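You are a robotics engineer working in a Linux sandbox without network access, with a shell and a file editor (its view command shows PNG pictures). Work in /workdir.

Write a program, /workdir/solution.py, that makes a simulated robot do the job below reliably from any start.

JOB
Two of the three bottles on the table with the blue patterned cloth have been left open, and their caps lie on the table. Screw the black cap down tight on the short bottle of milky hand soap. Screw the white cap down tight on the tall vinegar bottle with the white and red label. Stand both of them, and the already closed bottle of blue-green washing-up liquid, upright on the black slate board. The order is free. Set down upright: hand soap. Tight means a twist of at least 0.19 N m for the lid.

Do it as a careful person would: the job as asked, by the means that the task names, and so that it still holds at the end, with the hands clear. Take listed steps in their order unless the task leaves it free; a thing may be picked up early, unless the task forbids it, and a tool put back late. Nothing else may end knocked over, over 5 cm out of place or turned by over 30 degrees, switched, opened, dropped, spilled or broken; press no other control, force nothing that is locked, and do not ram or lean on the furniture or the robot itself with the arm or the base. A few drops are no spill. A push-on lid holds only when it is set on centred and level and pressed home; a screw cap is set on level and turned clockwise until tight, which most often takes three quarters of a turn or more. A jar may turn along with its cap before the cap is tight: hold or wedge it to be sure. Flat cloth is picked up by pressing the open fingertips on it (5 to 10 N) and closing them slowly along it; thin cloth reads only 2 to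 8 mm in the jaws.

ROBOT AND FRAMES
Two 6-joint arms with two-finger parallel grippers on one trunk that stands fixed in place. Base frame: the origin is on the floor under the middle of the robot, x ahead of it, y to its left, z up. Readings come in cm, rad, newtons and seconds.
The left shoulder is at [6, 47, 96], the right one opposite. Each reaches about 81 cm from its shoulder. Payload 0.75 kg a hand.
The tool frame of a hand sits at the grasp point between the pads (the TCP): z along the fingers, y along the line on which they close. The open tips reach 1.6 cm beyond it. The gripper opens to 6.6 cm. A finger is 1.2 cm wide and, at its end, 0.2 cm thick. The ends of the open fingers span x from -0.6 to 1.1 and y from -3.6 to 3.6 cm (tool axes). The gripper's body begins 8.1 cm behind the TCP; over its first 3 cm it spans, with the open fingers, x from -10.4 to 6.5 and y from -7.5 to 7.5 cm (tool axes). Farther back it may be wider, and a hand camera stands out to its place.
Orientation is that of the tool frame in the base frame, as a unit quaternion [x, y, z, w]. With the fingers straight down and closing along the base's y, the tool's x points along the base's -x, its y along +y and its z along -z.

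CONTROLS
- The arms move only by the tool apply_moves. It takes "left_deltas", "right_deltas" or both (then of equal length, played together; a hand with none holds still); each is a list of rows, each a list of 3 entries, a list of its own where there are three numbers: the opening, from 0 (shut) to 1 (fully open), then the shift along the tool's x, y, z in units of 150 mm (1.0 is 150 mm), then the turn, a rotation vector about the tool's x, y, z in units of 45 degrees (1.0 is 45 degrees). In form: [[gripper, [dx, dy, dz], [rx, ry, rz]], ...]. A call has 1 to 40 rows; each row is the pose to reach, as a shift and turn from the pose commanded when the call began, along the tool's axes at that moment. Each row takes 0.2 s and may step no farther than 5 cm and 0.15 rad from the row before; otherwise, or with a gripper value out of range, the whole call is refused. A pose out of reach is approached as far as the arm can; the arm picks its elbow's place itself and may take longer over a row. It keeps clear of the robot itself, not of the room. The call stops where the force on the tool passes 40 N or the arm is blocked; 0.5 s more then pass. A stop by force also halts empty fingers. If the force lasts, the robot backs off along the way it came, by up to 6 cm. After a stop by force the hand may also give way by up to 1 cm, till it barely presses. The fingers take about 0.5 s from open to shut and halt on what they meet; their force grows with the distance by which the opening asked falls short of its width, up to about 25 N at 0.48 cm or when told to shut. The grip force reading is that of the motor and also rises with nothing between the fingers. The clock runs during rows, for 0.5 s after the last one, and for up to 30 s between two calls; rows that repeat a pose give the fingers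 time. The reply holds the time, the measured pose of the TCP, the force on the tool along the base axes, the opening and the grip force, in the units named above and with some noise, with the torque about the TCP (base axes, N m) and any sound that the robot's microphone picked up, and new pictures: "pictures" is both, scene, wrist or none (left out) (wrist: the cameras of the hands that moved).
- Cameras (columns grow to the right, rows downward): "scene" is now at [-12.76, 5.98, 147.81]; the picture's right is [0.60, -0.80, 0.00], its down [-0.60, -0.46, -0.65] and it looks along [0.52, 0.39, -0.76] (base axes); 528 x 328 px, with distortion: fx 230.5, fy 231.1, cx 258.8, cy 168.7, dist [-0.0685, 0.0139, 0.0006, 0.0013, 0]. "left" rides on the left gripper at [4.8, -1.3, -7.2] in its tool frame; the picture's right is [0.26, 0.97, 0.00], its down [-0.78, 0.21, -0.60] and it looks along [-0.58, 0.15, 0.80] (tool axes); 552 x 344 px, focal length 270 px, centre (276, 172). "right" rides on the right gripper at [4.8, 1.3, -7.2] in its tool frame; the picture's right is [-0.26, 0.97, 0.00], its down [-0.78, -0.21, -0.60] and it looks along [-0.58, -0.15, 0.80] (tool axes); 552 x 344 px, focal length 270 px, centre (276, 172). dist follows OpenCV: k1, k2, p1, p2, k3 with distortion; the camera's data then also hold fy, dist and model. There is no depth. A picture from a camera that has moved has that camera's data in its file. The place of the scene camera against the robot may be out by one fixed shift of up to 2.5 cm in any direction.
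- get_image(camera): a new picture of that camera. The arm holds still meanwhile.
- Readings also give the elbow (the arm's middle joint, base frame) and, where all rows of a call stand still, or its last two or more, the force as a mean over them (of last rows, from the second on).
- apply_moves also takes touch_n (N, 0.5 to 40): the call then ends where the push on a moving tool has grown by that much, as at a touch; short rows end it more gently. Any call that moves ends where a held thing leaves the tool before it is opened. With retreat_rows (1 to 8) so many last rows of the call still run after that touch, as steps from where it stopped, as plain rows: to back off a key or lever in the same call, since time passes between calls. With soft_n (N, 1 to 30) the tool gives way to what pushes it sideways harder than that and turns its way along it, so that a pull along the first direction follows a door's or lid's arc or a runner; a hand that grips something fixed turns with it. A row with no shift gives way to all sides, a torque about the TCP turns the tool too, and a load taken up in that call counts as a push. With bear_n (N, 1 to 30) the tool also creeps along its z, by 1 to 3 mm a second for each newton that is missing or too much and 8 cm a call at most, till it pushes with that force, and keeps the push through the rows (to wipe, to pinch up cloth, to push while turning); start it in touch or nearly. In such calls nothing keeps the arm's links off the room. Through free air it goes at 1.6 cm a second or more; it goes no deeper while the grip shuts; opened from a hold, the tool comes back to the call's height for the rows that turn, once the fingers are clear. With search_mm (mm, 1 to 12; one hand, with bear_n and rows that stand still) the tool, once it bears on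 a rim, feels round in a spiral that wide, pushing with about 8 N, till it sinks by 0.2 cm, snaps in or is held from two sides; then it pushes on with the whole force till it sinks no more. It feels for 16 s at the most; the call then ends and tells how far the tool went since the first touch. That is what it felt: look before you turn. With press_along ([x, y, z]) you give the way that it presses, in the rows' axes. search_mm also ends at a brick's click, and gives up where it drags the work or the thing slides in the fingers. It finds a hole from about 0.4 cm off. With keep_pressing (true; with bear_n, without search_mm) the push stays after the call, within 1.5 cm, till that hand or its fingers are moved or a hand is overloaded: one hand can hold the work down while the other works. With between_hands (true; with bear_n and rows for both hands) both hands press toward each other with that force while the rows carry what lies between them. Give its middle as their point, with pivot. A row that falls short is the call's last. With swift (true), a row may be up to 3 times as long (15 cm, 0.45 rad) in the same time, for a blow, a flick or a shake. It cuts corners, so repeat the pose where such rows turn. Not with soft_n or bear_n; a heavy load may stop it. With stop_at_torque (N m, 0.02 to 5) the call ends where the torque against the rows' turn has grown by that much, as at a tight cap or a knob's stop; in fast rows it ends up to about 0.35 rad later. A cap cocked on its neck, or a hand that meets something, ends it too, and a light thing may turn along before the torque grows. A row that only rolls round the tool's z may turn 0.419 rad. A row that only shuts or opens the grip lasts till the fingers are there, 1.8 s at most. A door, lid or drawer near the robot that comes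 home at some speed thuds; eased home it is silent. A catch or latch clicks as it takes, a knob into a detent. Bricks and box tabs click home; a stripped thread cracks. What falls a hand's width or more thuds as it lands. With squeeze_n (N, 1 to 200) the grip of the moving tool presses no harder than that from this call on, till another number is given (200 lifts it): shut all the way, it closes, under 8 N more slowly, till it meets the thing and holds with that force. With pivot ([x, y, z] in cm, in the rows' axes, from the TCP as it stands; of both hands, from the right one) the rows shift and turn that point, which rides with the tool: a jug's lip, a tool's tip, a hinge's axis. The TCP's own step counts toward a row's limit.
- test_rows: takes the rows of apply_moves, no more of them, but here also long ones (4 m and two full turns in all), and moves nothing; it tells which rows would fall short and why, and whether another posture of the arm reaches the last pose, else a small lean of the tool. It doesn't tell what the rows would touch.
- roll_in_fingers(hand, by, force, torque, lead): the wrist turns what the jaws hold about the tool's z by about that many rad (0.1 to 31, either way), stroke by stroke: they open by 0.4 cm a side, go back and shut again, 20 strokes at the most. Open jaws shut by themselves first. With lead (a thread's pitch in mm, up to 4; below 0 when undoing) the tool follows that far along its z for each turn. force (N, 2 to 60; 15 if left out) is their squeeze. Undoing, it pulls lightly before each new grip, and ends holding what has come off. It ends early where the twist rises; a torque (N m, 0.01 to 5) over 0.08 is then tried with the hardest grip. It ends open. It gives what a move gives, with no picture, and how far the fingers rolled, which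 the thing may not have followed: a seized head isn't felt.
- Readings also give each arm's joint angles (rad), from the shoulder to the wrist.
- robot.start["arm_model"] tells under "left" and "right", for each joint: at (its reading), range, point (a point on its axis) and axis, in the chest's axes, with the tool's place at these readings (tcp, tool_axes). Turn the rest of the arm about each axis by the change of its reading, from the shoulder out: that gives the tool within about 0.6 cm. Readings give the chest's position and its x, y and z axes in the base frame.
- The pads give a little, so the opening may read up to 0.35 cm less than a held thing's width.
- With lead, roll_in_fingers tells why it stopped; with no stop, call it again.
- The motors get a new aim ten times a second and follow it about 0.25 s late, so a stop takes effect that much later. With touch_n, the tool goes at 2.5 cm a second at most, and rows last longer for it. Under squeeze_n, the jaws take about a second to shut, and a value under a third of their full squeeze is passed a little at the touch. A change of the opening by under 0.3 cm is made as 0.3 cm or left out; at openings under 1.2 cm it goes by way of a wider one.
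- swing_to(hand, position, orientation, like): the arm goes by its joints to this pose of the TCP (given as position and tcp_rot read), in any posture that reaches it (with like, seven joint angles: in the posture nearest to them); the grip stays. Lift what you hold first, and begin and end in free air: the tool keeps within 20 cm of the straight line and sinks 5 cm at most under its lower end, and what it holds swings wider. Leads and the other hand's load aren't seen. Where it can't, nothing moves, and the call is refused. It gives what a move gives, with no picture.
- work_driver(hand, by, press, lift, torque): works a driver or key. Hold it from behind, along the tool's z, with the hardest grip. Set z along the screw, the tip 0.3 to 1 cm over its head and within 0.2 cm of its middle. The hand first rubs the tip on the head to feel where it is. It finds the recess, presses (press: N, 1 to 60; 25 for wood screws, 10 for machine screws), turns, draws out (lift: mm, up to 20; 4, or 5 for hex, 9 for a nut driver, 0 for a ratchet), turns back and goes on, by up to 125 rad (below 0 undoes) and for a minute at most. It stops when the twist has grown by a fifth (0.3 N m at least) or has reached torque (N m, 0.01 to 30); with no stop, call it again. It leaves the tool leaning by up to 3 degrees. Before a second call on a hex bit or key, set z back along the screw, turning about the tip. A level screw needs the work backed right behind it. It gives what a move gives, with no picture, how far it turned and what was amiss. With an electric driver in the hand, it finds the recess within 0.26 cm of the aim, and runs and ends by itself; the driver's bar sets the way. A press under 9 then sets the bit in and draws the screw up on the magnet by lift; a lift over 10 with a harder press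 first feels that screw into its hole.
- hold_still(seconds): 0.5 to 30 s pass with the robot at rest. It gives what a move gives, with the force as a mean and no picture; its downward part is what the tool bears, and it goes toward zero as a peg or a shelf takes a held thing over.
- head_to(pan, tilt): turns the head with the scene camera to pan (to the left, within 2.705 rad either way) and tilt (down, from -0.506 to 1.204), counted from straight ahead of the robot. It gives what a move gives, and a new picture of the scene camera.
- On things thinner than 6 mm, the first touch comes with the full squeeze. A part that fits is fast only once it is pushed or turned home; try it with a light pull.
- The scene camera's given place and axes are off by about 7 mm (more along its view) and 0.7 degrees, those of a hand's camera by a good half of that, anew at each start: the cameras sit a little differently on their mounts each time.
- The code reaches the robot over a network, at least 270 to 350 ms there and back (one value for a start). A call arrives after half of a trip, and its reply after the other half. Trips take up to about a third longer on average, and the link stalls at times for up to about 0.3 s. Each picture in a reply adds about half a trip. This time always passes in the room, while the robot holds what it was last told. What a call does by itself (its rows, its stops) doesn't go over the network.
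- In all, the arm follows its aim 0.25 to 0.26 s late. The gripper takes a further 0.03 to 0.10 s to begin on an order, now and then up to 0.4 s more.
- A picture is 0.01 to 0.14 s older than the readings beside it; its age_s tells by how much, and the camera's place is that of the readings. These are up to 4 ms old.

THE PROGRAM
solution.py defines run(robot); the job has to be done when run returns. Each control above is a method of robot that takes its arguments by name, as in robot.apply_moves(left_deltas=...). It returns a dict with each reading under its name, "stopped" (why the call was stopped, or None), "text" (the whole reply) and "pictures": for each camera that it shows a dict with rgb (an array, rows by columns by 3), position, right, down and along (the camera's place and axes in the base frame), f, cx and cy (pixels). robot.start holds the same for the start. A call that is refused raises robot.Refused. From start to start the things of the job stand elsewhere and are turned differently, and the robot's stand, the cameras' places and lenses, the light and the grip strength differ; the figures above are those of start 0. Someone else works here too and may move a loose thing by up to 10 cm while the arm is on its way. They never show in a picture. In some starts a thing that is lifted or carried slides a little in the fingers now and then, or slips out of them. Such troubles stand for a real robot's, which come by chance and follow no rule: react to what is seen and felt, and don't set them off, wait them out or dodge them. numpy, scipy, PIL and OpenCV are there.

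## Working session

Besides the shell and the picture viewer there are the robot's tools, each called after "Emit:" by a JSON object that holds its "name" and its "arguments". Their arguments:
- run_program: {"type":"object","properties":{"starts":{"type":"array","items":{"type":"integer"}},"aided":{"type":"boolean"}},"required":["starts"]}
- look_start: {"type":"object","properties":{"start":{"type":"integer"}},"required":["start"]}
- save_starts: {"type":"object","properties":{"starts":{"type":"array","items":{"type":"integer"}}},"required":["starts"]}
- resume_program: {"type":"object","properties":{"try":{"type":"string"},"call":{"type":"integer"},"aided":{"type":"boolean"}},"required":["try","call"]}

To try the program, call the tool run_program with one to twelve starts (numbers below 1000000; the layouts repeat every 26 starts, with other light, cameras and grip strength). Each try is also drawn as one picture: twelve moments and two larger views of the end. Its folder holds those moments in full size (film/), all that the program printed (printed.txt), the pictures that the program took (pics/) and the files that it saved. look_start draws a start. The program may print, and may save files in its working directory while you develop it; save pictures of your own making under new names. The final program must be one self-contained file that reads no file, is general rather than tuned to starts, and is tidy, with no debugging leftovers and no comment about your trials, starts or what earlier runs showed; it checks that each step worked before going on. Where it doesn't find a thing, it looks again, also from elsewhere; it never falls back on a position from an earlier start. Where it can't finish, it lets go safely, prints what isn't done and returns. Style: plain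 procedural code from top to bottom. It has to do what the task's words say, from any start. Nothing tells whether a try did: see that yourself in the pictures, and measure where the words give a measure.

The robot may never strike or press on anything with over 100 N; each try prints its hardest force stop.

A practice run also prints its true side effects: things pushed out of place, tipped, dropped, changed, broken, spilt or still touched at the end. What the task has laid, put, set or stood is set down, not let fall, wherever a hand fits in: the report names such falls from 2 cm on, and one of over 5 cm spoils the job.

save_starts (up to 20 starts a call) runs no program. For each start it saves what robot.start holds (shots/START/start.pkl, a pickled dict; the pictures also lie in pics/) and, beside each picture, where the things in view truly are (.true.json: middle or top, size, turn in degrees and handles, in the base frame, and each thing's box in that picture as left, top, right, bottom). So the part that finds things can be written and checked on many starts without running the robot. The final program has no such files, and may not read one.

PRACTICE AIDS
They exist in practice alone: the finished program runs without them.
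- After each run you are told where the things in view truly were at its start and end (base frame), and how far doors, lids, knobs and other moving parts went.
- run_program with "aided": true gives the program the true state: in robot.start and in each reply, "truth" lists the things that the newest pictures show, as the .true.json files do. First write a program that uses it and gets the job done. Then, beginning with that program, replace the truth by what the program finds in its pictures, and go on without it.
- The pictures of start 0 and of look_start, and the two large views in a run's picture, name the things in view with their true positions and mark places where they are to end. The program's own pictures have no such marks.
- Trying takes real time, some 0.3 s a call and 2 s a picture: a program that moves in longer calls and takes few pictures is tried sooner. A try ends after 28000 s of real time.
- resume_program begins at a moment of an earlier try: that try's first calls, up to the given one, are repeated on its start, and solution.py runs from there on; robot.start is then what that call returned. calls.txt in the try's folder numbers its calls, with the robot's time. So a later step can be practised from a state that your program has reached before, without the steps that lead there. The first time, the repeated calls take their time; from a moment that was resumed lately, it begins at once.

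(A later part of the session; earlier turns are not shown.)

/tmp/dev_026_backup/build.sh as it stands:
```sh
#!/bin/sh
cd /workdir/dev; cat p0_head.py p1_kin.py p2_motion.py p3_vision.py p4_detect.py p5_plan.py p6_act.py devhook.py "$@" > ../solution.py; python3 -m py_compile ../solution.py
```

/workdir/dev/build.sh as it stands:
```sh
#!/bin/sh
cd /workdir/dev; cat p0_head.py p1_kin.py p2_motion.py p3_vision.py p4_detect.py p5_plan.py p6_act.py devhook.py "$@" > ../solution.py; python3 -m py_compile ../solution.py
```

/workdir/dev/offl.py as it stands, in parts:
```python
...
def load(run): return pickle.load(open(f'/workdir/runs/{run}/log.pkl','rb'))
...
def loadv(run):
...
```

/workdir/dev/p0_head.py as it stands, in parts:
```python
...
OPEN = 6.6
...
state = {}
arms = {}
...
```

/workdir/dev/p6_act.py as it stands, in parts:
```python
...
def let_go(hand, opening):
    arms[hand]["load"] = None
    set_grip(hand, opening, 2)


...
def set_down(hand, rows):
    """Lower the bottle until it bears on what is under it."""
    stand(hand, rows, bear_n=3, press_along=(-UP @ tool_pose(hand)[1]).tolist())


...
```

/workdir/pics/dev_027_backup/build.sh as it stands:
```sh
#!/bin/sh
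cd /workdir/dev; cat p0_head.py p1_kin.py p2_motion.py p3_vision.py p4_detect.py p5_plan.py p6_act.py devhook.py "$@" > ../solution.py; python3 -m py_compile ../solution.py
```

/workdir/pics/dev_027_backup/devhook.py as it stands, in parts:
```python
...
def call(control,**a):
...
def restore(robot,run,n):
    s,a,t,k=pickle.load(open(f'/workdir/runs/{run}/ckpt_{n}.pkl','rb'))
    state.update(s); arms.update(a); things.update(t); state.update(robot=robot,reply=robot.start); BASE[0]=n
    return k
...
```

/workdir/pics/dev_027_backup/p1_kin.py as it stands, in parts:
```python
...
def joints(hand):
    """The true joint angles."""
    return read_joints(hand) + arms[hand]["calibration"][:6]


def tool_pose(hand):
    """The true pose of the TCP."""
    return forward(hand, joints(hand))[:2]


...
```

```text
real 1661 [(193, 1360), (55, 131)]

start 33: the program ran to its end; ended at 688 s after 234 calls; force stops 0; side effects: none; picture: runs/028_start33/film.png
truly, at the start (base frame, cm): washing-up liquid bottle middle [28.1, 2.5, 84.8], turned -65.0 degrees; slate board middle [60.7, -2.9, 75.8], turned 171.0 degrees; hand soap bottle middle [42.0, 14.0, 82.8], turned 0.0 degrees; vinegar cleaner bottle middle [32.2, -7.1, 88.3], turned 53.0 degrees; lid middle [28.1, 2.5, 94.2], turned -65.0 degrees; lid middle [32.0, 17.0, 75.7], turned 0.0 degrees; lid middle [32.0, -17.0, 75.7], turned 0.0 degrees
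truly, at the end (base frame, cm): washing-up liquid bottle middle [61.2, -2.3, 86.6], turned -55.0 degrees; slate board middle [60.7, -2.9, 75.8], turned 171.0 degrees; hand soap bottle middle [52.7, -2.5, 84.6], turned -9.0 degrees; vinegar cleaner bottle middle [49.2, 2.9, 90.1], turned 55.0 degrees
.13] 2.12 
[131 400s] confirm vinegar [-0.03 -0.06  0.  ] 0.97 2 [-0.03 -0.06  0.  ] 0.97 
== checkpoint 131 step
[132 405s] work cost vinegar 0.66 None 
[132 405s] cap vinegar right 
[134 410s] confirm white cap [0.05 0.05 0.  ] 1.00 1 [0.05 0.05 0.  ] 1.00 
[139 418s]   descended [ 0.04 -0.01 -0.02] 
[140 420s] gripped white cap 2.83 [ 0.06 -0.01  1.77] 
[145 440s] confirm vinegar [-0.13 -0.25  0.  ] 0.78 1 [-0.12 -0.24  0.  ] 0.77 
[147 443s] confirm vinegar [-0.28 -0.3   0.  ] 0.84 1 [-0.27 -0.3   0.  ] 0.83 
[149 447s] gripped vinegar 4.95 [ 0.3   0.22 14.11] 
== checkpoint 149 held
[151 450s] held cap [ 0.09 -0.02  0.15  0.02] 0.70 
[151 450s] top vinegar [-0.05 -0.37  0.15 -0.  ] 0.63 
[155 456s]   descended [-0.05 -0.01 -0.04] 
[156 459s] set vinegar [ 0.31  0.07 -0.31]  
[157 462s] set vinegar [ 0.6   0.12 -0.34]  
[158 465s] set vinegar [ 0.89  0.09 -0.2 ]  
[159 468s] set vinegar [ 0.76  0.06 -0.19]  
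[162 473s] held cap [ 0.01 -0.03  0.21  0.13] 0.71 
[162 473s] top vinegar [ 0.12 -0.05  0.2   0.  ] 0.63 
[166 480s]   descended [-0.02  0.04 -0.13] 
[167 484s] set vinegar [-0.28 -0.02  0.11]  
[168 486s] set vinegar [-0.54 -0.02  0.74]  
[171 491s] top vinegar [-0.32 -0.31  0.19  0.  ] 0.57 
[171 491s] cap on neck vinegar  
[175 497s]   descended [-0.03 -0.05  0.06] 
[176 499s] regripped vinegar 2.83 
   [177] stopped: stopped in row 34 (right hand): the torque grew by the amount asked; the commanded pose is now the measured one
[179 510s] tighten [0.32 0.6 ] 2.83 
[179 510s] turned vinegar 4.73 True [-0.07  0.15 27.07]  
== checkpoint 183 step
[185 525s] move vinegar right 0.30 [24.54 -9.27  1.4 ] [48.54  2.73  1.4 ] 46.81 
[187 534s] confirm vinegar [0.23 0.45 0.  ] 0.75 2 [ 0.2  -0.08  0.  ] 0.79 
[189 537s] confirm vinegar [0.1  0.17 0.  ] 0.93 2 [0.11 0.24 0.  ] 0.92 
[191 542s] gripped vinegar 2.32 [-0.05  0.03 22.81] 
[193 546s] carry vinegar 2.32 [-0.03  0.08 -0.03] 
[194 549s] carry vinegar 2.32 [-0.04  0.1  -0.17] 
[195 551s] carry vinegar 2.32 [-0.02  0.14 -0.03] 
[197 554s]   descended [ 0.14 -0.1  -0.02] 
[198 556s] down vinegar [ 0.15 -0.04  0.03] 2.32 
[201 563s] confirm vinegar [0.32 0.03 0.  ] 0.72 2 [0.32 0.01 0.  ] 0.70 
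== checkpoint 201 step
[234 688s] slate [61. -2.] -9.00 0.60 
[234 688s]    before [0.6] 
[234 688s] found hand soap [52.55 -2.1  76.9 ] 0.55 1.88 
[234 688s] found vinegar [49.18  3.41 76.9 ] 0.58 0.50 
[234 688s] found washing-up liquid [61.13 -2.03 76.9 ] 0.37 2.69 
Done.
real 1374 [(182, 1100), (52, 119)]

start 34: the program ran to its end; ended at 651 s after 244 calls; force stops 0; side effects: none; picture: runs/028_start34/film.png
truly, at the start (base frame, cm): washing-up liquid bottle middle [39.2, 15.2, 84.8], turned -70.0 degrees; slate board middle [63.8, 12.6, 75.8], turned -174.0 degrees; hand soap bottle middle [37.0, 29.0, 82.8], turned 0.0 degrees; vinegar cleaner bottle middle [28.9, 3.4, 88.3], turned -179.0 degrees; lid middle [39.2, 15.2, 94.2], turned -70.0 degrees; lid middle [27.0, 32.0, 75.7], turned 0.0 degrees
truly, at the end (base frame, cm): washing-up liquid bottle middle [72.5, 15.1, 86.6], turned -61.0 degrees; slate board middle [63.8, 12.6, 75.8], turned -174.0 degrees; hand soap bottle middle [62.9, 12.0, 84.6], turned 15.0 degrees; vinegar cleaner bottle middle [53.0, 12.7, 90.1], turned 177.0 degrees; lid middle [53.0, 12.7, 103.0], turned 172.0 degrees
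3  0.23] 
[138 378s] down vinegar [-0.12 -0.08 -0.06] 2.08 
[141 384s] confirm vinegar [0.25 0.3  0.  ] 0.88 2 [0.26 0.31 0.  ] 0.95 
== checkpoint 141 step
[142 389s] work cost vinegar 4.33 None 
[142 389s] cap vinegar left 
[144 395s] confirm white cap [-0.05 -0.09  0.  ] 1.00 1 [-0.05 -0.09  0.  ] 1.00 
[149 403s]   descended [ 0.04 -0.03 -0.  ] 
[150 404s] gripped white cap 2.79 [0.02 0.   1.75] 
[154 418s] confirm vinegar [0.18 0.31 0.  ] 0.99 1 [0.2  0.31 0.  ] 0.99 
[156 421s] confirm vinegar [0.23 0.31 0.  ] 0.98 1 [0.21 0.32 0.  ] 0.98 
[158 425s] gripped vinegar 4.83 [ 0.1  -0.22 14.15] 
== checkpoint 158 held
[160 427s] held cap [-0.01  0.01  0.06 -0.03] 0.65 
[160 427s] top vinegar [-0.01  0.22  0.19 -0.  ] 0.57 
[164 434s]   descended [-0.02  0.02 -0.03] 
[165 437s] set vinegar [ 0.24 -0.11 -0.14]  
[166 440s] set vinegar [ 0.52 -0.23 -0.13]  
[167 443s] set vinegar [ 0.75 -0.24 -0.12]  
[168 446s] set vinegar [ 0.79 -0.08 -0.11]  
[171 451s] held cap [-0.03  0.01  0.05 -0.02] 0.62 
[171 451s] top vinegar [ 0.08  0.15 -0.02 -0.  ] 0.61 
[175 457s]   descended [-0.01 -0.04  0.02] 
[176 460s] set vinegar [ 0.35 -0.2   0.9 ]  
[179 465s] top vinegar [ 0.26 -0.37  0.4  -0.  ] 0.55 
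[179 465s] cap on neck vinegar  
[183 471s]   descended [ 0.01 -0.02  0.03] 
[184 472s] regripped vinegar 2.79 
   [185] stopped: stopped in row 34 (left hand): the torque grew by the amount asked; the commanded pose is now the measured one
[188 488s] tighten [0.34 0.35 0.69] 2.81 
[188 488s] turned vinegar 4.79 True [ 0.03  0.36 27.25]  
== checkpoint 192 step
[194 506s] move vinegar left 0.30 [30.47 10.96 -1.57] [52.97 12.46 -1.57] 7.22 
[196 515s] confirm vinegar [0.03 0.31 0.  ] 0.70 2 [0.02 0.31 0.  ] 0.69 
[198 518s] confirm vinegar [-0.1   0.35  0.  ] 0.84 2 [-0.1   0.35  0.  ] 0.84 
[200 523s] gripped vinegar 2.06 [ 0.1  -0.03 22.77] 
[202 527s] carry vinegar 2.06 [-0.08 -0.02  0.07] 
[203 530s] carry vinegar 2.06 [ 0.03 -0.13 -0.12] 
[204 531s] carry vinegar 2.06 [ 0.06 -0.03 -0.03] 
[206 534s]   descended [ 0.01  0.06 -0.01] 
[207 536s] down vinegar [ 0.07 -0.02 -0.01] 2.06 
[210 542s] confirm vinegar [-0.25  0.29  0.  ] 0.84 2 [-0.27  0.43  0.  ] 0.97 
== checkpoint 210 step
[244 651s] slate [64.  13.5] 6.00 0.50 
[244 651s]    before [0.5] 
[244 651s] found hand soap [62.63 12.1  76.84] 0.49 2.09 
[244 651s] found vinegar [52.95 13.02 76.84] 0.56 2.98 
[244 651s] found washing-up liquid [72.68 15.19 76.84] 0.32 2.16 
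Done.
real 1469 [(190, 1254), (54, 135)]

start 35: the program ran to its end; ended at 639 s after 235 calls; force stops 0; side effects: none; picture: runs/028_start35/film.png
truly, at the start (base frame, cm): washing-up liquid bottle middle [36.2, 6.2, 84.8], turned 157.0 degrees; slate board middle [59.0, 5.0, 75.8], turned 0.0 degrees; hand soap bottle middle [37.0, 19.0, 82.8], turned 0.0 degrees; vinegar cleaner bottle middle [32.8, -2.9, 88.3], turned -99.0 degrees; lid middle [36.2, 6.2, 94.2], turned 157.0 degrees; lid middle [27.0, 22.0, 75.7], turned 0.0 degrees; lid middle [27.0, -12.0, 75.7], turned 0.0 degrees
truly, at the end (base frame, cm): washing-up liquid bottle middle [66.6, 6.5, 86.6], turned 173.0 degrees; slate board middle [59.0, 5.0, 75.8], turned 0.0 degrees; hand soap bottle middle [56.7, 6.2, 84.6], turned -7.0 degrees; vinegar cleaner bottle middle [48.1, 5.1, 90.1], turned -102.0 degrees
 0.82 2 [-0.3   0.15  0.  ] 0.82 
[132 374s] confirm hand soap [-0.22  0.16  0.  ] 0.83 2 [-0.22  0.15  0.  ] 0.83 
[134 378s] gripped hand soap 2.63 [ 0.07 -0.16 15.38] 
[136 383s] carry hand soap 2.63 [-0.13  0.07  0.12] 
[137 386s] carry hand soap 2.63 [-0.12 -0.14 -0.22] 
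[139 389s]   descended [0.09 0.06 0.16] 
[140 392s] down hand soap [0.12 0.05 0.03] 2.63 
[143 397s] confirm hand soap [-0.13  0.24  0.  ] 0.93 2 [-0.13  0.24  0.  ] 0.92 
== checkpoint 143 step
[144 404s] work cost vinegar 6.98 None 
[144 404s] cap vinegar right 
[146 413s] confirm white cap [ 0.05 -0.19 -0.  ] 1.00 1 [ 0.05 -0.2  -0.  ] 1.00 
[151 421s]   descended [-0.1  -0.04 -0.09] 
[152 422s] gripped white cap 2.79 [-0.05 -0.05  1.69] 
[156 436s] confirm vinegar [-0.21 -0.11  0.  ] 0.77 1 [-0.22 -0.11  0.  ] 0.78 
[158 439s] confirm vinegar [-0.45 -0.33  0.  ] 0.72 1 [-0.5  -0.37  0.  ] 0.76 
[160 443s] gripped vinegar 4.84 [ 0.03  0.3  14.16] 
== checkpoint 160 held
[162 445s] held cap [-0.03 -0.03  0.15 -0.  ] 0.70 
[162 445s] top vinegar [ 0.11 -0.27 -0.15 -0.  ] 0.59 
[166 451s]   descended [-0.04 -0.03 -0.05] 
[167 454s] set vinegar [ 0.4   0.08 -0.23]  
[168 457s] set vinegar [0.87 0.1  0.81]  
[171 462s] top vinegar [0.44 0.01 0.43 0.  ] 0.57 
[171 462s] cap on neck vinegar  
[175 467s]   descended [-0.09  0.07  0.23] 
[176 469s] regripped vinegar 2.83 
   [177] stopped: stopped in row 34 (right hand): the torque grew by the amount asked; the commanded pose is now the measured one
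[180 481s] tighten [0.33 0.38 0.66] 2.83 
[180 481s] turned vinegar 4.82 True [-0.49  0.31 27.38]  
== checkpoint 184 step
[186 497s] move vinegar right 0.30 [ 36.14 -14.67   1.4 ] [48.14  4.83  1.4 ] 10.78 
[188 506s] confirm vinegar [-0.45  0.45  0.  ] 0.77 2 [-0.45  0.48  0.  ] 0.76 
[190 510s] confirm vinegar [-0.39  0.26  0.  ] 0.99 2 [-0.37  0.25  0.  ] 0.99 
[192 514s] gripped vinegar 2.22 [-0.02  0.08 22.79] 
[195 519s] carry vinegar 2.22 [ 0.13 -0.12  0.05] 
[196 522s] carry vinegar 2.22 [ 0.09  0.08 -0.3 ] 
[198 525s]   descended [-0.05 -0.02  0.09] 
[199 527s] down vinegar [ 0.05  0.03 -0.03] 2.21 
[202 532s] confirm vinegar [-0.34  0.22  0.  ] 0.67 2 [-0.36  0.21  0.  ] 0.68 
== checkpoint 202 step
[235 638s] slate [58.5  6. ] 0.00 0.50 
[235 638s]    before [0.49] 
[235 638s] found hand soap [56.28  6.56 76.83] 0.51 2.74 
[235 638s] found vinegar [47.87  5.67 76.83] 0.50 2.87 
[235 638s] found washing-up liquid [66.27  6.96 76.83] 0.25 1.74 
Done.
real 1911 [(181, 1616), (54, 167)]

start 36: the program ran to its end; ended at 723 s after 270 calls; force stops 0; side effects: none; picture: runs/028_start36/film.png
truly, at the start (base frame, cm): washing-up liquid bottle middle [32.0, 11.3, 84.8], turned -26.0 degrees; slate board middle [64.7, 9.2, 75.8], turned 179.0 degrees; hand soap bottle middle [42.0, 24.0, 82.8], turned 0.0 degrees; vinegar cleaner bottle middle [36.2, 2.7, 88.3], turned 67.0 degrees; lid middle [32.0, 11.3, 94.2], turned -26.0 degrees; lid middle [32.0, 27.0, 75.7], turned 0.0 degrees
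truly, at the end (base frame, cm): washing-up liquid bottle middle [66.7, 11.6, 86.6], turned -7.0 degrees; slate board middle [64.7, 9.2, 75.8], turned 179.0 degrees; hand soap bottle middle [58.5, 7.7, 84.6], turned 36.0 degrees; vinegar cleaner bottle middle [51.4, 10.7, 90.1], turned 83.0 degrees; lid middle [51.4, 10.7, 103.0], turned -5.0 degrees
38 -0.  ] 0.66 2 [-0.3   0.36 -0.  ] 0.69 
[168 472s] gripped hand soap 2.58 [ 0.17 -0.05 15.61] 
[170 476s] carry hand soap 2.58 [-0.23 -0.09 -0.03] 
[171 479s] carry hand soap 2.58 [ 0.08  0.18 -0.26] 
[173 481s]   descended [ 0.12 -0.18  0.47] 
[174 483s] down hand soap [ 0.15 -0.26  0.17] 2.58 
[177 488s] confirm hand soap [-0.3   0.03  0.  ] 0.89 2 [-0.29  0.02  0.  ] 0.87 
== checkpoint 177 step
[178 495s] work cost vinegar 4.10 None 
[178 495s] cap vinegar right 
[180 500s] confirm white cap [0.03 0.03 0.  ] 1.00 1 [0.03 0.03 0.  ] 1.00 
[185 508s]   descended [0.02 0.05 0.01] 
[186 509s] gripped white cap 2.83 [0.03 0.2  1.85] 
[191 528s] confirm vinegar [ 0.22 -0.15  0.  ] 0.65 1 [ 0.25 -0.17 -0.  ] 0.64 
[193 531s] confirm vinegar [ 0.1  -0.73  0.  ] 0.79 1 [ 0.13 -0.7   0.  ] 0.77 
[195 535s] gripped vinegar 4.82 [ 0.2   0.22 14.15] 
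== checkpoint 195 held
[197 537s] held cap [ 0.14 -0.05 -0.3   0.02] 0.64 
[197 537s] top vinegar [-0.08 -0.06  0.21  0.  ] 0.53 
[201 543s]   descended [-0.04 -0.07 -0.04] 
[202 547s] set vinegar [0.31 0.06 0.57]  
[203 550s] set vinegar [0.58 0.15 0.59]  
[204 552s] set vinegar [0.81 0.21 0.71]  
[207 556s] top vinegar [0.28 0.05 0.39 0.  ] 0.58 
[207 556s] cap on neck vinegar  
[211 562s]   descended [0.08 0.06 0.21] 
[212 563s] regripped vinegar 2.80 
   [213] stopped: stopped in row 34 (right hand): the torque grew by the amount asked; the commanded pose is now the measured one
[215 574s] tighten [0.35 0.55] 2.80 
[215 574s] turned vinegar 4.73 True [-0.22  0.1  27.31]  
== checkpoint 219 step
[221 589s] move vinegar left 0.30 [23.35 -8.24 -1.75] [51.85 11.26 -1.57] 27.00 
[223 598s] confirm vinegar [ 0.17 -0.53  0.  ] 0.89 2 [ 0.16 -0.56  0.  ] 0.91 
[225 601s] confirm vinegar [ 0.07 -0.38  0.  ] 0.84 2 [ 0.07 -0.38  0.  ] 0.84 
[227 605s] gripped vinegar 2.24 [ 0.13  0.01 22.64] 
[230 611s] carry vinegar 2.24 [ 0.01 -0.07  0.85] 
[231 614s] carry vinegar 2.24 [-0.12  0.18 -0.2 ] 
[232 616s] carry vinegar 2.24 [-0.09  0.04 -0.01] 
[234 619s]   descended [ 0.11 -0.05  0.1 ] 
[235 621s] down vinegar [ 0.15 -0.22 -0.1 ] 2.24 
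[238 626s] confirm vinegar [-0.15 -0.23  0.  ] 0.90 2 [-0.13 -0.21  0.  ] 0.90 
== checkpoint 238 step
[270 723s] slate [65.   9.5] -1.50 0.53 
[270 723s]    before [0.53] 
[270 723s] found hand soap [58.71  7.49 76.85] 0.39 1.29 
[270 723s] found vinegar [51.77 10.52 76.85] 0.60 0.77 
[270 723s] found washing-up liquid [67.14 11.19 76.85] 0.31 1.01 
Done.
real 1951 [(203, 1594), (67, 170)]

start 37: the program ran to its end; ended at 665 s after 236 calls; force stops 0; side effects: none; picture: runs/028_start37/film.png
truly, at the start (base frame, cm): washing-up liquid bottle middle [36.6, 1.7, 84.8], turned -33.0 degrees; slate board middle [59.0, 0.0, 75.8], turned 0.0 degrees; hand soap bottle middle [37.0, 14.0, 82.8], turned 0.0 degrees; vinegar cleaner bottle middle [28.0, -6.6, 88.3], turned 179.0 degrees; lid middle [36.6, 1.7, 94.2], turned -33.0 degrees; lid middle [27.0, 17.0, 75.7], turned 0.0 degrees; lid middle [27.0, -17.0, 75.7], turned 0.0 degrees
truly, at the end (base frame, cm): washing-up liquid bottle middle [65.3, 0.7, 86.6], turned -23.0 degrees; slate board middle [59.0, 0.0, 75.8], turned 0.0 degrees; hand soap bottle middle [55.3, 0.2, 84.6], turned 10.0 degrees; vinegar cleaner bottle middle [46.0, 0.4, 90.1], turned 177.0 degrees
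-2.27] 6.65 
[129 397s] confirm vinegar [-0.04 -0.03 -0.  ] 1.00 2 [-0.04 -0.03 -0.  ] 1.00 
[131 400s] confirm vinegar [-0.02 -0.03 -0.  ] 1.04 2 [-0.02 -0.03 -0.  ] 1.04 
[133 405s] gripped vinegar 2.12 [-0.07  0.02 22.91] 
[136 410s] carry vinegar 2.12 [ 0.02 -0.11  0.22] 
[138 412s]   descended [-0.03 -0.09  0.16] 
[139 415s] down vinegar [-0.08 -0.11  0.08] 2.12 
[142 420s] confirm vinegar [ 0.09 -0.1   0.  ] 0.96 2 [ 0.09 -0.11  0.  ] 1.01 
== checkpoint 142 step
[143 425s] work cost vinegar 3.75 None 
[143 425s] cap vinegar right 
[145 430s] confirm white cap [-0.04 -0.02 -0.  ] 1.00 1 [-0.04 -0.02 -0.  ] 1.00 
[150 438s]   descended [-0.09  0.04  0.01] 
[151 440s] gripped white cap 2.80 [-0.08  0.08  1.8 ] 
[156 459s] confirm vinegar [ 0.02 -0.13  0.  ] 0.67 1 [ 0.03 -0.13  0.  ] 0.66 
[158 462s] confirm vinegar [-0.25 -0.1   0.  ] 0.87 1 [-0.24 -0.1   0.  ] 0.87 
[160 466s] gripped vinegar 4.80 [ 0.27  0.08 14.18] 
== checkpoint 160 held
[162 468s] held cap [-0.04 -0.03  0.13  0.02] 0.68 
[162 468s] top vinegar [ 0.04 -0.13 -0.01 -0.  ] 0.59 
[166 475s]   descended [ 0.05 -0.01 -0.04] 
[167 478s] set vinegar [0.33 0.01 0.67]  
[170 483s] top vinegar [0.26 0.12 0.41 0.  ] 0.56 
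[170 483s] cap on neck vinegar  
[174 489s]   descended [-0.08 -0.11 -0.28] 
[175 491s] regripped vinegar 2.80 
   [176] stopped: stopped in row 36 (right hand): the torque grew by the amount asked; the commanded pose is now the measured one
[179 503s] tighten [0.31 0.44 0.73] 2.80 
[179 503s] turned vinegar 5.07 True [-0.42 -0.04 26.92]  
== checkpoint 183 step
[185 518s] move vinegar left 0.30 [23.35 -6.35 -1.75] [45.85  1.15 -1.75] 14.64 
[187 527s] confirm vinegar [-0.29 -0.09  0.  ] 0.87 2 [-0.3  -0.09  0.  ] 0.89 
[189 530s] confirm vinegar [-0.5  -0.03  0.  ] 0.92 2 [-0.49 -0.02  0.  ] 0.91 
[191 534s] gripped vinegar 2.16 [ 0.    0.02 22.84] 
[194 540s] carry vinegar 2.16 [ 0.   -0.05  0.72] 
[195 543s] carry vinegar 2.16 [0.07 0.07 0.07] 
[196 544s] carry vinegar 2.16 [ 0.03 -0.1  -0.04] 
[198 547s]   descended [-0.01  0.03  0.01] 
[199 550s] down vinegar [-0.01 -0.05  0.08] 2.16 
[202 555s] confirm vinegar [-0.44 -0.19  0.  ] 1.01 2 [-0.48 -0.21  0.  ] 1.00 
== checkpoint 202 step
[236 665s] slate [58.5  1. ] 0.00 0.56 
[236 665s]    before [0.56] 
[236 665s] found hand soap [54.78  0.79 76.78] 0.48 3.09 
[236 665s] found vinegar [45.62  1.05 76.78] 0.61 1.12 
[236 665s] found washing-up liquid [64.92  1.18 76.78] 0.28 2.52 
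Done.
real 1255 [(182, 990), (54, 109)]
```

```bash
cd /workdir/dev; grep -h " down " ../runs/02[78]_*/printed.txt | sed 's/.*down //' | awk '{print}' | python3 -c "
import sys,re
import numpy as np
for n in ('wash','hand','vine'):
    pass
L=[l for l in sys.stdin]
for n in ('wash','hand','vine'):
    z=sorted(float(re.search(r'\[(.*)\]',l).group(1).split()[2]) for l in L if l.startswith(n)); print(n,z)
"; cat > t_down.py <<'EOF'
from offl import *
run=sys.argv[1]; V=loadv(run); L=load(run)
for n in range(int(sys.argv[2]),int(sys.argv[3])):
    c,r,a=L[n]; h=sys.argv[4]; state['reply']=r
    print(n,c,a,'%.1f'%r['time_s'],tool_pose(h)[0],'F',r[h+'_wrist_force'],'M',r[h+'_moment'],r[h+'_finger_gap'],np.round(joints(h),2))
    if 'bear_n' in a: print(r['text'][:600])
EOF
python3 t_down.py 028_start31 178 189 right; python3 t_down.py 028_start32 207 217 right
```

```text
wash [-0.42, -0.3, -0.2, -0.19, -0.18, -0.17, -0.16, -0.16, -0.15, -0.15, -0.14, -0.13, -0.06, -0.04, -0.02, -0.01, 0.01, 0.02, 0.04, 0.05, 0.05, 0.09, 0.1, 0.11]
hand [-0.21, -0.19, -0.16, -0.15, -0.13, -0.12, -0.11, -0.11, -0.11, -0.08, -0.06, -0.06, -0.06, -0.06, -0.03, -0.03, -0.03, -0.03, -0.03, -0.03, -0.02, -0.02, -0.01, -0.01, 0.01, 0.01, 0.02, 0.02, 0.03, 0.03, 0.06, 0.08, 0.08, 0.08, 0.1, 0.11, 0.15, 0.15, 0.15, 0.17, 0.2, 0.21, 0.23, 0.27, 0.29, 0.33]
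vine [-0.19, -0.18, -0.16, -0.15, -0.15, -0.13, -0.11, -0.1, -0.08, -0.08, -0.07, -0.07, -0.06, -0.06, -0.05, -0.05, -0.05, -0.04, -0.04, -0.04, -0.03, -0.03, -0.01, -0.01, 0.0, 0.02, 0.02, 0.03, 0.03, 0.03, 0.03, 0.07, 0.07, 0.07, 0.08, 0.08, 0.08, 0.08, 0.1, 0.13, 0.17, 0.3, 0.3, 0.71, 0.88, 0.97]
178 apply_moves {} 502.4 [25.11 -8.96 99.33] F [0.8, 0.2, -8.4] M [0.01, -0.1, 0.15] 2.04 [ 1.53  0.11  2.18 -1.58  1.09 -0.92]
179 apply_moves {} 503.6 [ 25.13  -8.68 100.1 ] F [-0.5, 2.7, -12.4] M [0.04, -0.01, -0.25] 2.06 [ 1.53  0.1   2.17 -1.57  1.09 -0.94]
180 apply_moves {} 506.3 [ 35.5   -8.58 100.42] F [-6.3, -13.2, -1.5] M [0.07, -0.17, -0.33] 2.03 [ 1.22  0.14  2.09 -1.77  0.84 -0.94]
181 apply_moves {} 509.0 [ 46.14  -8.11 101.71] F [-10.2, -11.7, -2.6] M [0.02, -0.16, -0.31] 2.03 [ 0.97  0.27  1.86 -1.84  0.61 -1.03]
182 apply_moves {} 510.9 [ 50.59  -5.6  101.84] F [-11.9, -13.1, -1.5] M [-0.02, -0.26, -0.23] 2.03 [ 0.92  0.4   1.64 -1.76  0.55 -1.17]
183 apply_moves {} 512.1 [ 50.9   -5.6  101.66] F [0.4, 3.5, 3.3] M [0.06, 0.05, -0.12] 2.03 [ 0.91  0.41  1.64 -1.8   0.55 -1.12]
184 apply_moves {} 513.6 [ 50.73  -5.65 100.63] F [3.6, 4.2, 3.4] M [0.1, 0.18, -0.13] 2.03 [ 0.91  0.42  1.66 -1.85  0.56 -1.07]
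185 apply_moves {'bear_n': 3, 'press_along': [-0.9576534097032884, -0.001447938228336731, 0.2879198679468867]} 516.1 [ 50.67  -5.59 100.63] F [2.1, 3.1, 5.6] M [0.07, 0.32, 0.25] 2.03 [ 0.92  0.42  1.66 -1.86  0.56 -1.06]
time_s: 516.1
left_position: [26.93, 45.81, 113.37]
left_tcp_rot: [-0.012, 0.99, -0.042, 0.131]
left_wrist_force: [2.0, -0.1, 1.2]
left_mean force: [2.32, -0.32, 0.6]
left_moment: [-0.04, -0.03, 0.02]
left_finger_gap: 6.59
left_grip_force: 0.1
left_joint angles: [-0.024, -0.634, 0.0, 1.904, 0.086, 1.609, 0.016]
left_elbow: [-6.9, 46.7, 123.71]
right_position: [50.35, -5.01, 100.62]
right_tcp_rot: [0.774, 0.2, 0.596, -0.076]
right_wrist_force: [2.1, 3.1, 5.6]
right_mean force: [3.89, 4.71, 4.89]
right_moment: [0.07, 0.32, 0.25]
right_finger_gap: 2.03
right_grip_force: 32.9
right_joint angles: [
186 apply_moves {} 517.5 [ 50.7   -5.71 100.57] F [2.2, 3.5, 3.9] M [0.07, -0.07, -0.33] 6.59 [ 0.92  0.42  1.67 -1.86  0.57 -1.07]
187 apply_moves {} 520.2 [ 43.5   -8.33 104.85] F [10.2, 12.2, -3.2] M [-0.04, 0.07, 0.34] 6.59 [ 1.02  0.17  1.89 -1.73  0.65 -1.15]
188 apply_moves {'pictures': 'wrist'} 521.3 [ 43.47  -8.34 104.84] F [9.3, 12.2, -4.6] M [-0.02, 0.11, 0.34] 6.59 [ 1.02  0.17  1.89 -1.73  0.65 -1.15]
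207 apply_moves {} 563.8 [ 34.87 -14.5   99.28] F [1.1, 0.0, -13.4] M [0.08, 0.03, 0.39] 2.03 [ 1.3   0.27  1.96 -1.37  1.31 -0.98]
208 apply_moves {} 565.2 [ 34.92 -14.25 100.08] F [0.7, -0.5, -12.9] M [0.07, 0.15, 0.32] 2.03 [ 1.3   0.26  1.94 -1.37  1.32 -0.99]
209 apply_moves {} 567.9 [ 45.23 -14.36 101.66] F [-8.9, -12.9, -3.2] M [0.02, -0.03, -0.4] 2.03 [ 1.05  0.33  1.76 -1.46  1.13 -1.12]
210 apply_moves {} 570.1 [ 53.   -11.14 101.94] F [-11.8, -15.3, -3.9] M [-0.08, -0.15, 0.18] 2.03 [ 0.95  0.54  1.42 -1.43  1.05 -1.3 ]
211 apply_moves {} 571.6 [ 52.98 -11.31 101.49] F [1.5, 2.3, 2.6] M [0.11, 0.21, 0.2] 2.03 [ 0.95  0.54  1.43 -1.45  1.05 -1.27]
212 apply_moves {} 573.1 [ 52.91 -11.35 100.53] F [1.7, 1.6, 3.4] M [-0.02, 0.15, -0.2] 2.03 [ 0.95  0.55  1.44 -1.46  1.05 -1.25]
213 apply_moves {'bear_n': 3, 'press_along': [-0.9557465757028544, -0.0018559039759552184, 0.2941853814394928]} 575.6 [ 52.87 -11.27 100.51] F [-1.4, -3.4, 3.7] M [0.07, 0.12, 0.08] 2.03 [ 0.95  0.55  1.45 -1.47  1.05 -1.25]
time_s: 575.6
left_position: [26.94, 45.25, 113.73]
left_tcp_rot: [-0.008, 0.991, -0.047, 0.125]
left_wrist_force: [2.8, 0.4, 1.5]
left_mean force: [3.05, -0.17, 0.83]
left_moment: [-0.02, -0.05, 0.03]
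left_finger_gap: 6.55
left_grip_force: 0.1
left_joint angles: [-0.007, -0.621, 0.0, 1.883, 0.094, 1.628, 0.026]
left_elbow: [-6.6, 46.91, 123.89]
right_position: [52.58, -9.98, 101.74]
right_tcp_rot: [0.779, -0.045, 0.624, 0.048]
right_wrist_force: [-1.4, -3.4, 3.7]
right_mean force: [1.64, 2.15, 4.41]
right_moment: [0.07, 0.12, 0.08]
right_finger_gap: 2.03
right_grip_force: 32.9
right_joint ang
214 apply_moves {} 577.0 [ 52.88 -11.26 100.44] F [-3.5, -5.2, 2.5] M [0.02, -0.07, 0.18] 6.59 [ 0.95  0.55  1.45 -1.46  1.05 -1.25]
215 apply_moves {} 579.7 [ 45.41  -9.97 104.75] F [9.0, 15.5, -2.4] M [0.06, -0.02, 0.38] 6.59 [ 1.1   0.42  1.53 -1.39  1.21 -1.28]
216 apply_moves {'pictures': 'wrist'} 580.7 [ 45.37 -10.   104.8 ] F [7.8, 16.5, -2.2] M [0.08, 0.02, 0.35] 6.59 [ 1.1   0.41  1.53 -1.39  1.21 -1.28]
```

View /workdir/runs/028_start33/film.png

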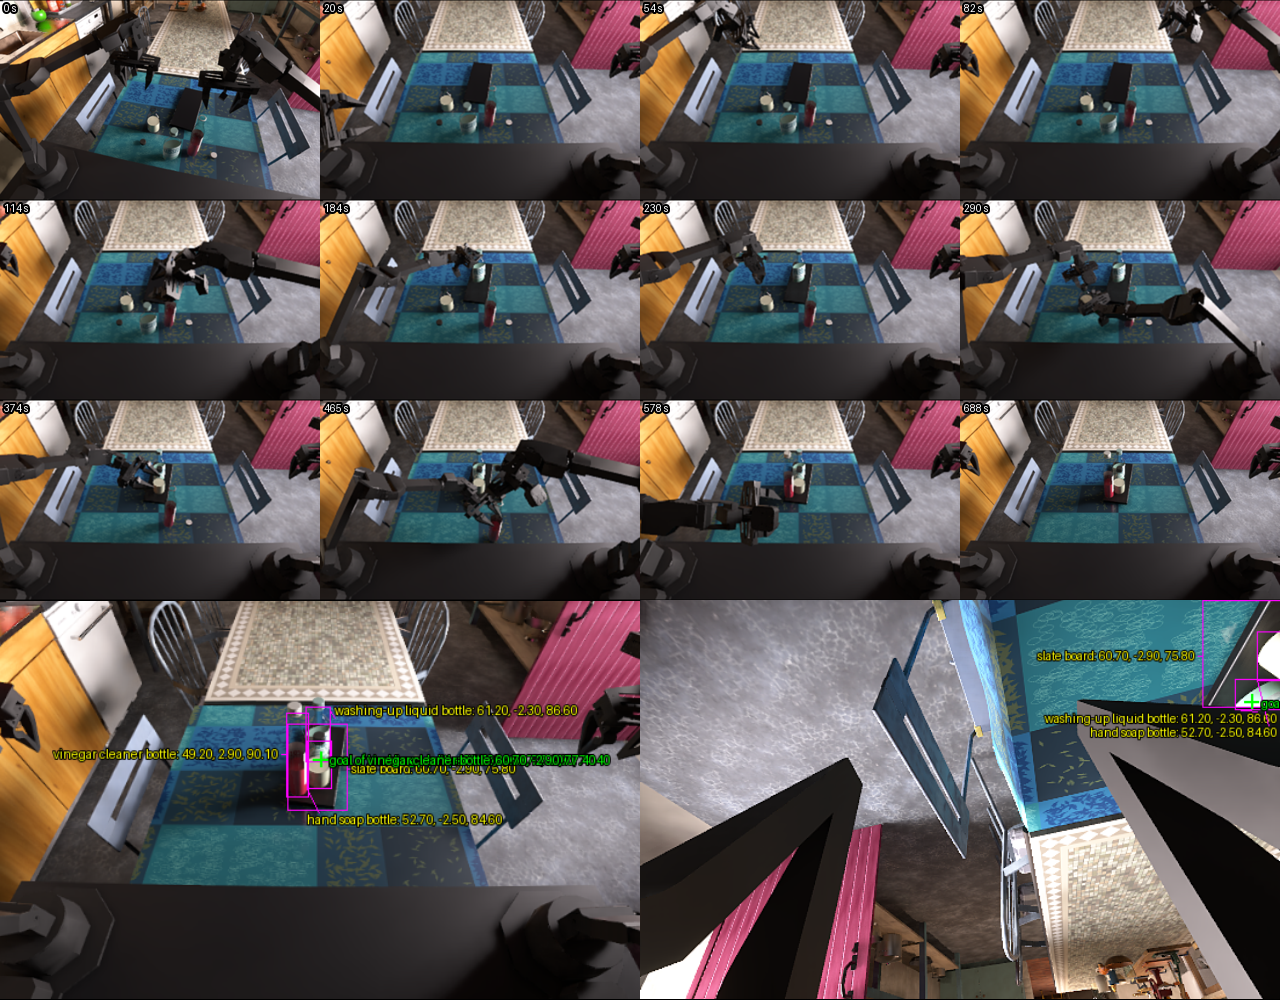

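```bash
cd /workdir/dev; grep -A1 -E "down vinegar .* 0\.(3|7|8|9)[0-9]?\]" ../runs/02[78]_*/printed.txt; cat > x_down.py <<'EOF'


def main(robot):
    restore(robot,'028_start31',169); BASE[0]=184
    h='right'; arms[h]['grip']=0.0; arms[h]['load']='vinegar'
    def show(label):
        r=call('get_image',camera='scene'); 
        print(label,tool_pose(h)[0],state['reply'][h+'_wrist_force'],state['reply'].get(h+'_mean force'),[t for t in r.get('truth',[]) if t['name'].startswith('vin') or t['name']=='lid'])
    show('start')
    for k in range(3):
        set_down(h,8); print(state['reply']['text'][-500:]); show('down')
    let_go(h,OPEN); show('open')
EOF
./build.sh x_down.py
```

```text
../runs/027_start20/printed.txt:[199 523s] down vinegar [ 0.1 -0.2  0.3] 1.98 
../runs/027_start20/printed.txt-[202 529s] confirm vinegar [-0.46  0.24  0.  ] 0.58 2 [-0.46  0.24  0.  ] 0.58 
--
../runs/027_start21/printed.txt:[202 531s] down vinegar [ 0.22 -0.12  0.71] 1.99 
../runs/027_start21/printed.txt-[205 536s] confirm vinegar [0.07 0.24 0.  ] 1.00 2 [0.07 0.24 0.  ] 1.00 
--
../runs/028_start31/printed.txt:[185 516s] down vinegar [0.03 0.09 0.97] 2.03 
../runs/028_start31/printed.txt-[188 521s] confirm vinegar [-0.96 -0.64  0.  ] 0.62 2 [-1.09 -0.64  0.  ] 0.68 
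--
../runs/028_start32/printed.txt:[213 576s] down vinegar [-0.03  0.02  0.88] 2.03 
../runs/028_start32/printed.txt-[216 581s] confirm vinegar [-1.14  0.08  0.  ] 0.58 2 [-1.35  0.21  0.  ] 0.67 
```

Emit:
{"name": "resume_program", "arguments": {"try": "028_start31", "call": 184, "aided": true}}

```text
start 31: the program ran to its end; ended at 514 s after 1 calls; force stops 0; side effects: pink cleaner is still touched; pink cleaner/cap is still touched; picture: runs/029_start31/film.png
truly, at the start (base frame, cm): washing-up liquid bottle middle [30.9, -5.0, 84.8], turned 122.0 degrees; slate board middle [62.3, -5.2, 75.8], turned -179.0 degrees; hand soap bottle middle [42.0, 14.0, 82.8], turned 0.0 degrees; vinegar cleaner bottle middle [40.3, -6.9, 88.3], turned -78.0 degrees; lid middle [30.9, -5.0, 94.2], turned 122.0 degrees; lid middle [32.0, -17.0, 75.7], turned 0.0 degrees; lid middle [32.0, 17.0, 75.7], turned 0.0 degrees
truly, at the end (base frame, cm): washing-up liquid bottle middle [67.5, -4.7, 86.6], turned 101.0 degrees; slate board middle [62.3, -5.2, 75.8], turned -179.0 degrees; hand soap bottle middle [58.5, -4.0, 84.6], turned 11.0 degrees; vinegar cleaner bottle middle [50.5, -6.2, 90.2], turned -81.0 degrees; lid middle [50.9, -6.0, 103.1], turned 30.0 degrees; lid middle [58.5, -4.0, 92.0], turned 0.0 degrees; lid middle [67.5, -4.7, 96.0], turned 101.0 degrees
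Traceback (most recent call last):
  File "solution.py", line 1513, in run
    try: main(robot)
         ~~~~^^^^^^^
  File "solution.py", line 1524, in main
    show('start')
    ~~~~^^^^^^^^^
  File "solution.py", line 1522, in show
    r=call('get_image',camera='scene');
  File "solution.py", line 1470, in call
    state['truth']=r['truth']; TR.append((ncall(),r['time_s'],r['truth']))
                                                  ~^^^^^^^^^^
KeyError: 'time_s'
real 2 [(0, 0), (1, 2)]
```

```bash
cd /workdir/dev; sed -i "s/TR.append((ncall(),r\['time_s'\],r\['truth'\]))/TR.append((ncall(),r.get('time_s'),r['truth']))/" devhook.py; cat t_plan.py; grep -h -E "move (vin|hand|wash)" ../runs/02[78]_*/printed.txt | awk '{print $NF}' | sort -n | tail -20 | tr '\n' ' '; grep -E "move " ../runs/028_start3[36]/printed.txt
```

```text
from offl import *
def layout(s):
    T={}
    for f in glob.glob(f'../shots/{s}/pics/*.true.json'):
        for t in json.load(open(f))['things']:
            n=t['name'].split()[0]
            T[n+('%d'%t['centre'][1] if n=='lid' else '')]=t
    st=pickle.load(open(f'../shots/{s}/start.pkl','rb'))
    state.clear(); things.clear(); state.update(reply=st,table=TABLE,unsure=False,random=np.random.default_rng(0))
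    for h in HANDS: set_up_arm(h,st)
    f=lambda t:np.r_[t['centre'][:2],TABLE]
    things.update({'hand soap':f(T['hand']),'vinegar':f(T['vinegar']),'washing-up liquid':f(T['washing-up'])})
    x,y=things['hand soap'][:2]; y0=y-14
    things['black cap']=np.array([x-10,y0+17,TABLE]); things['white cap']=np.array([x-10,y0-17,TABLE])
    if s==25: y0=-15; things['black cap']=np.array([37,2.,TABLE]); things['white cap']=np.array([37,-32.,TABLE])
    state['middle']=y0; yaw=np.radians((T['slate']['yaw']+90)%180-90)
    state['slate']=(np.array(T['slate']['centre'][:2]),yaw)
    for h in HANDS: put(h,rest_pose(h))
def put(h,q):
    p,R=forward(h,q)[:2]; state['reply']=dict(state['reply']); state['reply'][h+'_position']=p; state['reply'][h+'_joint angles']=np.insert(q,2,0)
def simulate():
    out=[]; todo=list(NECK_GRIP); capped={'washing-up liquid'}
    for _ in range(10):
        opts=[]
        for n in todo:
            pl=plan_move(n,slate_places if n in capped else work_places)
            if pl:
                opts.append((pl['cost']-(30 if n in capped else 0),n,pl))
                if n in capped and pl['cost']<70: break
        if not opts: out.append('STUCK %s'%todo); break
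        c,n,pl=min(opts,key=lambda o:o[0]); h=pl['hand']; w=pl['way']
        q=side_joints(h,things[n]+NECK_GRIP[n]*UP,w[0,2],pl['pitch'],8.5); r=route(h,q,1.2)
        things[n]=np.r_[w[-1,:2],floor_at(w[-1,:2])]
        out.append('%s %s%.1f c%.0f n%d r%s>(%s)'%(n[:4],h[0],pl['pitch'],pl['cost'],len(w),len(r) if r is not None else 'NONE','%.0f,%.0f'%tuple(on_slate(things[n]) if n in capped else w[-1,:2])))
        if n in capped: todo.remove(n)
        else: capped.add(n); del things[CAP_OF[n]]; todo.remove(n); todo.insert(0,n)
        if not todo: break
    return out
if __name__=='__main__':
    for s in map(int,sys.argv[1:]):
        layout(s); t=time.time(); o=simulate(); print(s,'%.0fs'%(time.time()-t),' | '.join(o),flush=True)
55.77 56.35 58.44 59.16 60.13 62.26 62.49 65.62 72.07 72.88 77.19 84.63 88.96 93.98 108.45 112.42 114.24 169.80 188.47 250.73 ../runs/028_start33/printed.txt:[35 119s] move washing-up liquid left 0.30 [28.    2.69 -1.22] [61.   -1.81 -1.05] 250.73 
../runs/028_start33/printed.txt:[100 321s] move hand soap left 0.30 [42.07 14.25 -0.35] [52.57 -2.25 -0.52] 169.80 
../runs/028_start33/printed.txt:[116 366s] move vinegar left 0.30 [32.2  -6.9  -1.92] [24.7  -8.4  -1.92] 3.83 
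../runs/028_start33/printed.txt:[185 525s] move vinegar right 0.30 [24.54 -9.27  1.4 ] [48.54  2.73  1.4 ] 46.81 
../runs/028_start36/printed.txt:[31 87s] move washing-up liquid left 0.30 [32.42 11.02 -0.7 ] [69.92 11.02 -0.17] 77.19 
../runs/028_start36/printed.txt:[87 269s] move vinegar left 0.30 [36.52  2.47 -0.52] [23.02 -8.03 -0.52] 9.76 
../runs/028_start36/printed.txt:[104 327s] move hand soap left 0.30 [42.43 23.72 -1.92] [37.93 11.72 -1.92] 4.82 
../runs/028_start36/printed.txt:[161 451s] move hand soap left 0.30 [37.9  12.26 -0.7 ] [58.9   7.76  0.  ] 84.63 
../runs/028_start36/printed.txt:[221 589s] move vinegar left 0.30 [23.35 -8.24 -1.75] [51.85 11.26 -1.57] 27.00 
```

```bash
cd /workdir/runs; head -50 028_start36/printed.txt; grep -E "Trouble|elsewhere|sound|heard" 028_*/printed.txt
```

```text
[31 87s] shared [1345 1817 1064 1294 1921 1560 1501 1372  999 1192 1697  755 1441] 
[31 87s] calibrated True 15.00 75.05 
[31 87s] slate [65.   9.5] 0.00 0.70 
[31 87s] found hand soap [42.46 23.77 75.05] 0.64 -10.97 
[31 87s] found vinegar [36.52  2.49 75.05] 0.57 -14.48 
[31 87s] found washing-up liquid [32.42 11.02 75.05] 0.47 -19.88 
[31 87s] found black cap [32.39 -7.26 75.05] 0.63 -17.61 
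[31 87s] found white cap [32.17 26.67 75.05] 0.60 -17.83 
[31 87s] caps [('black cap', array([32.17, 26.67, 75.05]), np.float32(4.079771)), ('white cap', array([32.39, -7.26, 75.05]), np.float32(5.465704))] 
== checkpoint 31 located
[31 87s] move washing-up liquid left 0.30 [32.42 11.02 -0.7 ] [69.92 11.02 -0.17] 77.19 
[33 126s] confirm washing-up liquid [-0.24  0.16  0.  ] 0.45 2 [-0.22  0.15  0.  ] 0.47 
[35 129s] confirm washing-up liquid [-0.23 -0.18  0.  ] 0.52 2 [-0.25 -0.18  0.  ] 0.52 
[37 134s] gripped washing-up liquid 1.29 [ 0.02  0.01 16.9 ] 
[40 140s] carry washing-up liquid 1.26 [-0.15 -0.    0.22] 
[41 142s] carry washing-up liquid 1.18 [ 0.07 -0.11 -0.13] 
[42 145s] carry washing-up liquid 1.18 [-0.14 -0.04 -0.13] 
[43 147s] carry washing-up liquid 1.18 [ 0.07 -0.03  0.05] 
[45 150s]   descended [ 0.13 -0.09  0.55] 
[46 152s] down washing-up liquid [ 0.12 -0.16 -0.17] 1.18 
[49 157s] confirm washing-up liquid [-1.11 -0.16  0.  ] 0.43 2 [-2.95  0.5   0.  ] 0.68 
Trouble: the washing-up liquid is not where it was.
[49 157s] trouble  
[87 269s] slate [65.   9.5] -1.50 0.71 
[87 269s]    before [0.71] 
[87 269s] found hand soap [42.43 23.72 75.05] 0.55 -10.92 
[87 269s] found vinegar [36.52  2.47 75.05] 0.50 -14.48 
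[87 269s] elsewhere washing-up liquid [67.01 11.17 76.85] 0.57 [68.31 11.22 76.85] 0.21 
[87 269s] found washing-up liquid [67.01 11.17 76.85] 0.57 1.03 
[87 269s] found black cap [32.14 26.58 75.05] 0.63 -17.86 
[87 269s] found white cap [32.26 -7.2  75.05] 0.58 -17.74 
[87 269s] caps [('black cap', array([32.14, 26.58, 75.05]), np.float32(4.042001)), ('white cap', array([32.26, -7.2 , 75.05]), np.float32(5.5229845))] 
== checkpoint 87 located
[87 269s] work cost hand soap inf None 
[87 269s] work cost vinegar inf 9.76 
[87 269s] move vinegar left 0.30 [36.52  2.47 -0.52] [23.02 -8.03 -0.52] 9.76 
[89 294s] confirm vinegar [-0.16  0.08  0.  ] 0.76 2 [-0.15  0.08  0.  ] 0.76 
[91 297s] confirm vinegar [-0.2   0.21  0.  ] 0.68 2 [-0.18  0.2   0.  ] 0.69 
[93 301s] gripped vinegar 2.10 [ 0.05 -0.15 22.8 ] 
[96 307s] carry vinegar 2.02 [0.18 0.04 0.7 ] 
[97 309s] carry vinegar 2.02 [-0.03  0.07 -0.12] 
[99 311s]   descended [ 0.03 -0.12  0.36] 
[100 314s] down vinegar [ 0.12 -0.19  0.17] 2.02 
[103 319s] confirm vinegar [-0.02  0.07 -0.  ] 0.55 2 [-0.02  0.07 -0.  ] 0.55 
== checkpoint 103 step
[104 327s] work cost hand soap inf 4.82 
[104 327s] move hand soap left 0.30 [42.43 23.72 -1.92] [37.93 11.72 -1.92] 4.82 
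[106 335s] confirm hand soap [ 0.07  0.25 -0.  ] 0.70 1 [ 0.08  0.23 -0.  ] 0.70 
[108 338s] confirm hand soap [ 0.    0.21 -0.  ] 0.67 1 [ 0.    0.21 -0.  ] 0.67 
[110 342s] gripped hand soap 2.04 [ 0.07 -0.15 14.35] 
028_start30/printed.txt:[241 673s] elsewhere washing-up liquid [64.82  7.09 76.84] 0.31 [64.8   7.04 76.84] 0.28 
028_start32/printed.txt:[248 681s] elsewhere vinegar [ 51.39 -10.97  76.83] 0.50 [ 51.4  -10.98  76.83] 0.50 
028_start36/printed.txt:Trouble: the washing-up liquid is not where it was.
028_start36/printed.txt:[87 269s] elsewhere washing-up liquid [67.01 11.17 76.85] 0.57 [68.31 11.22 76.85] 0.21 
```

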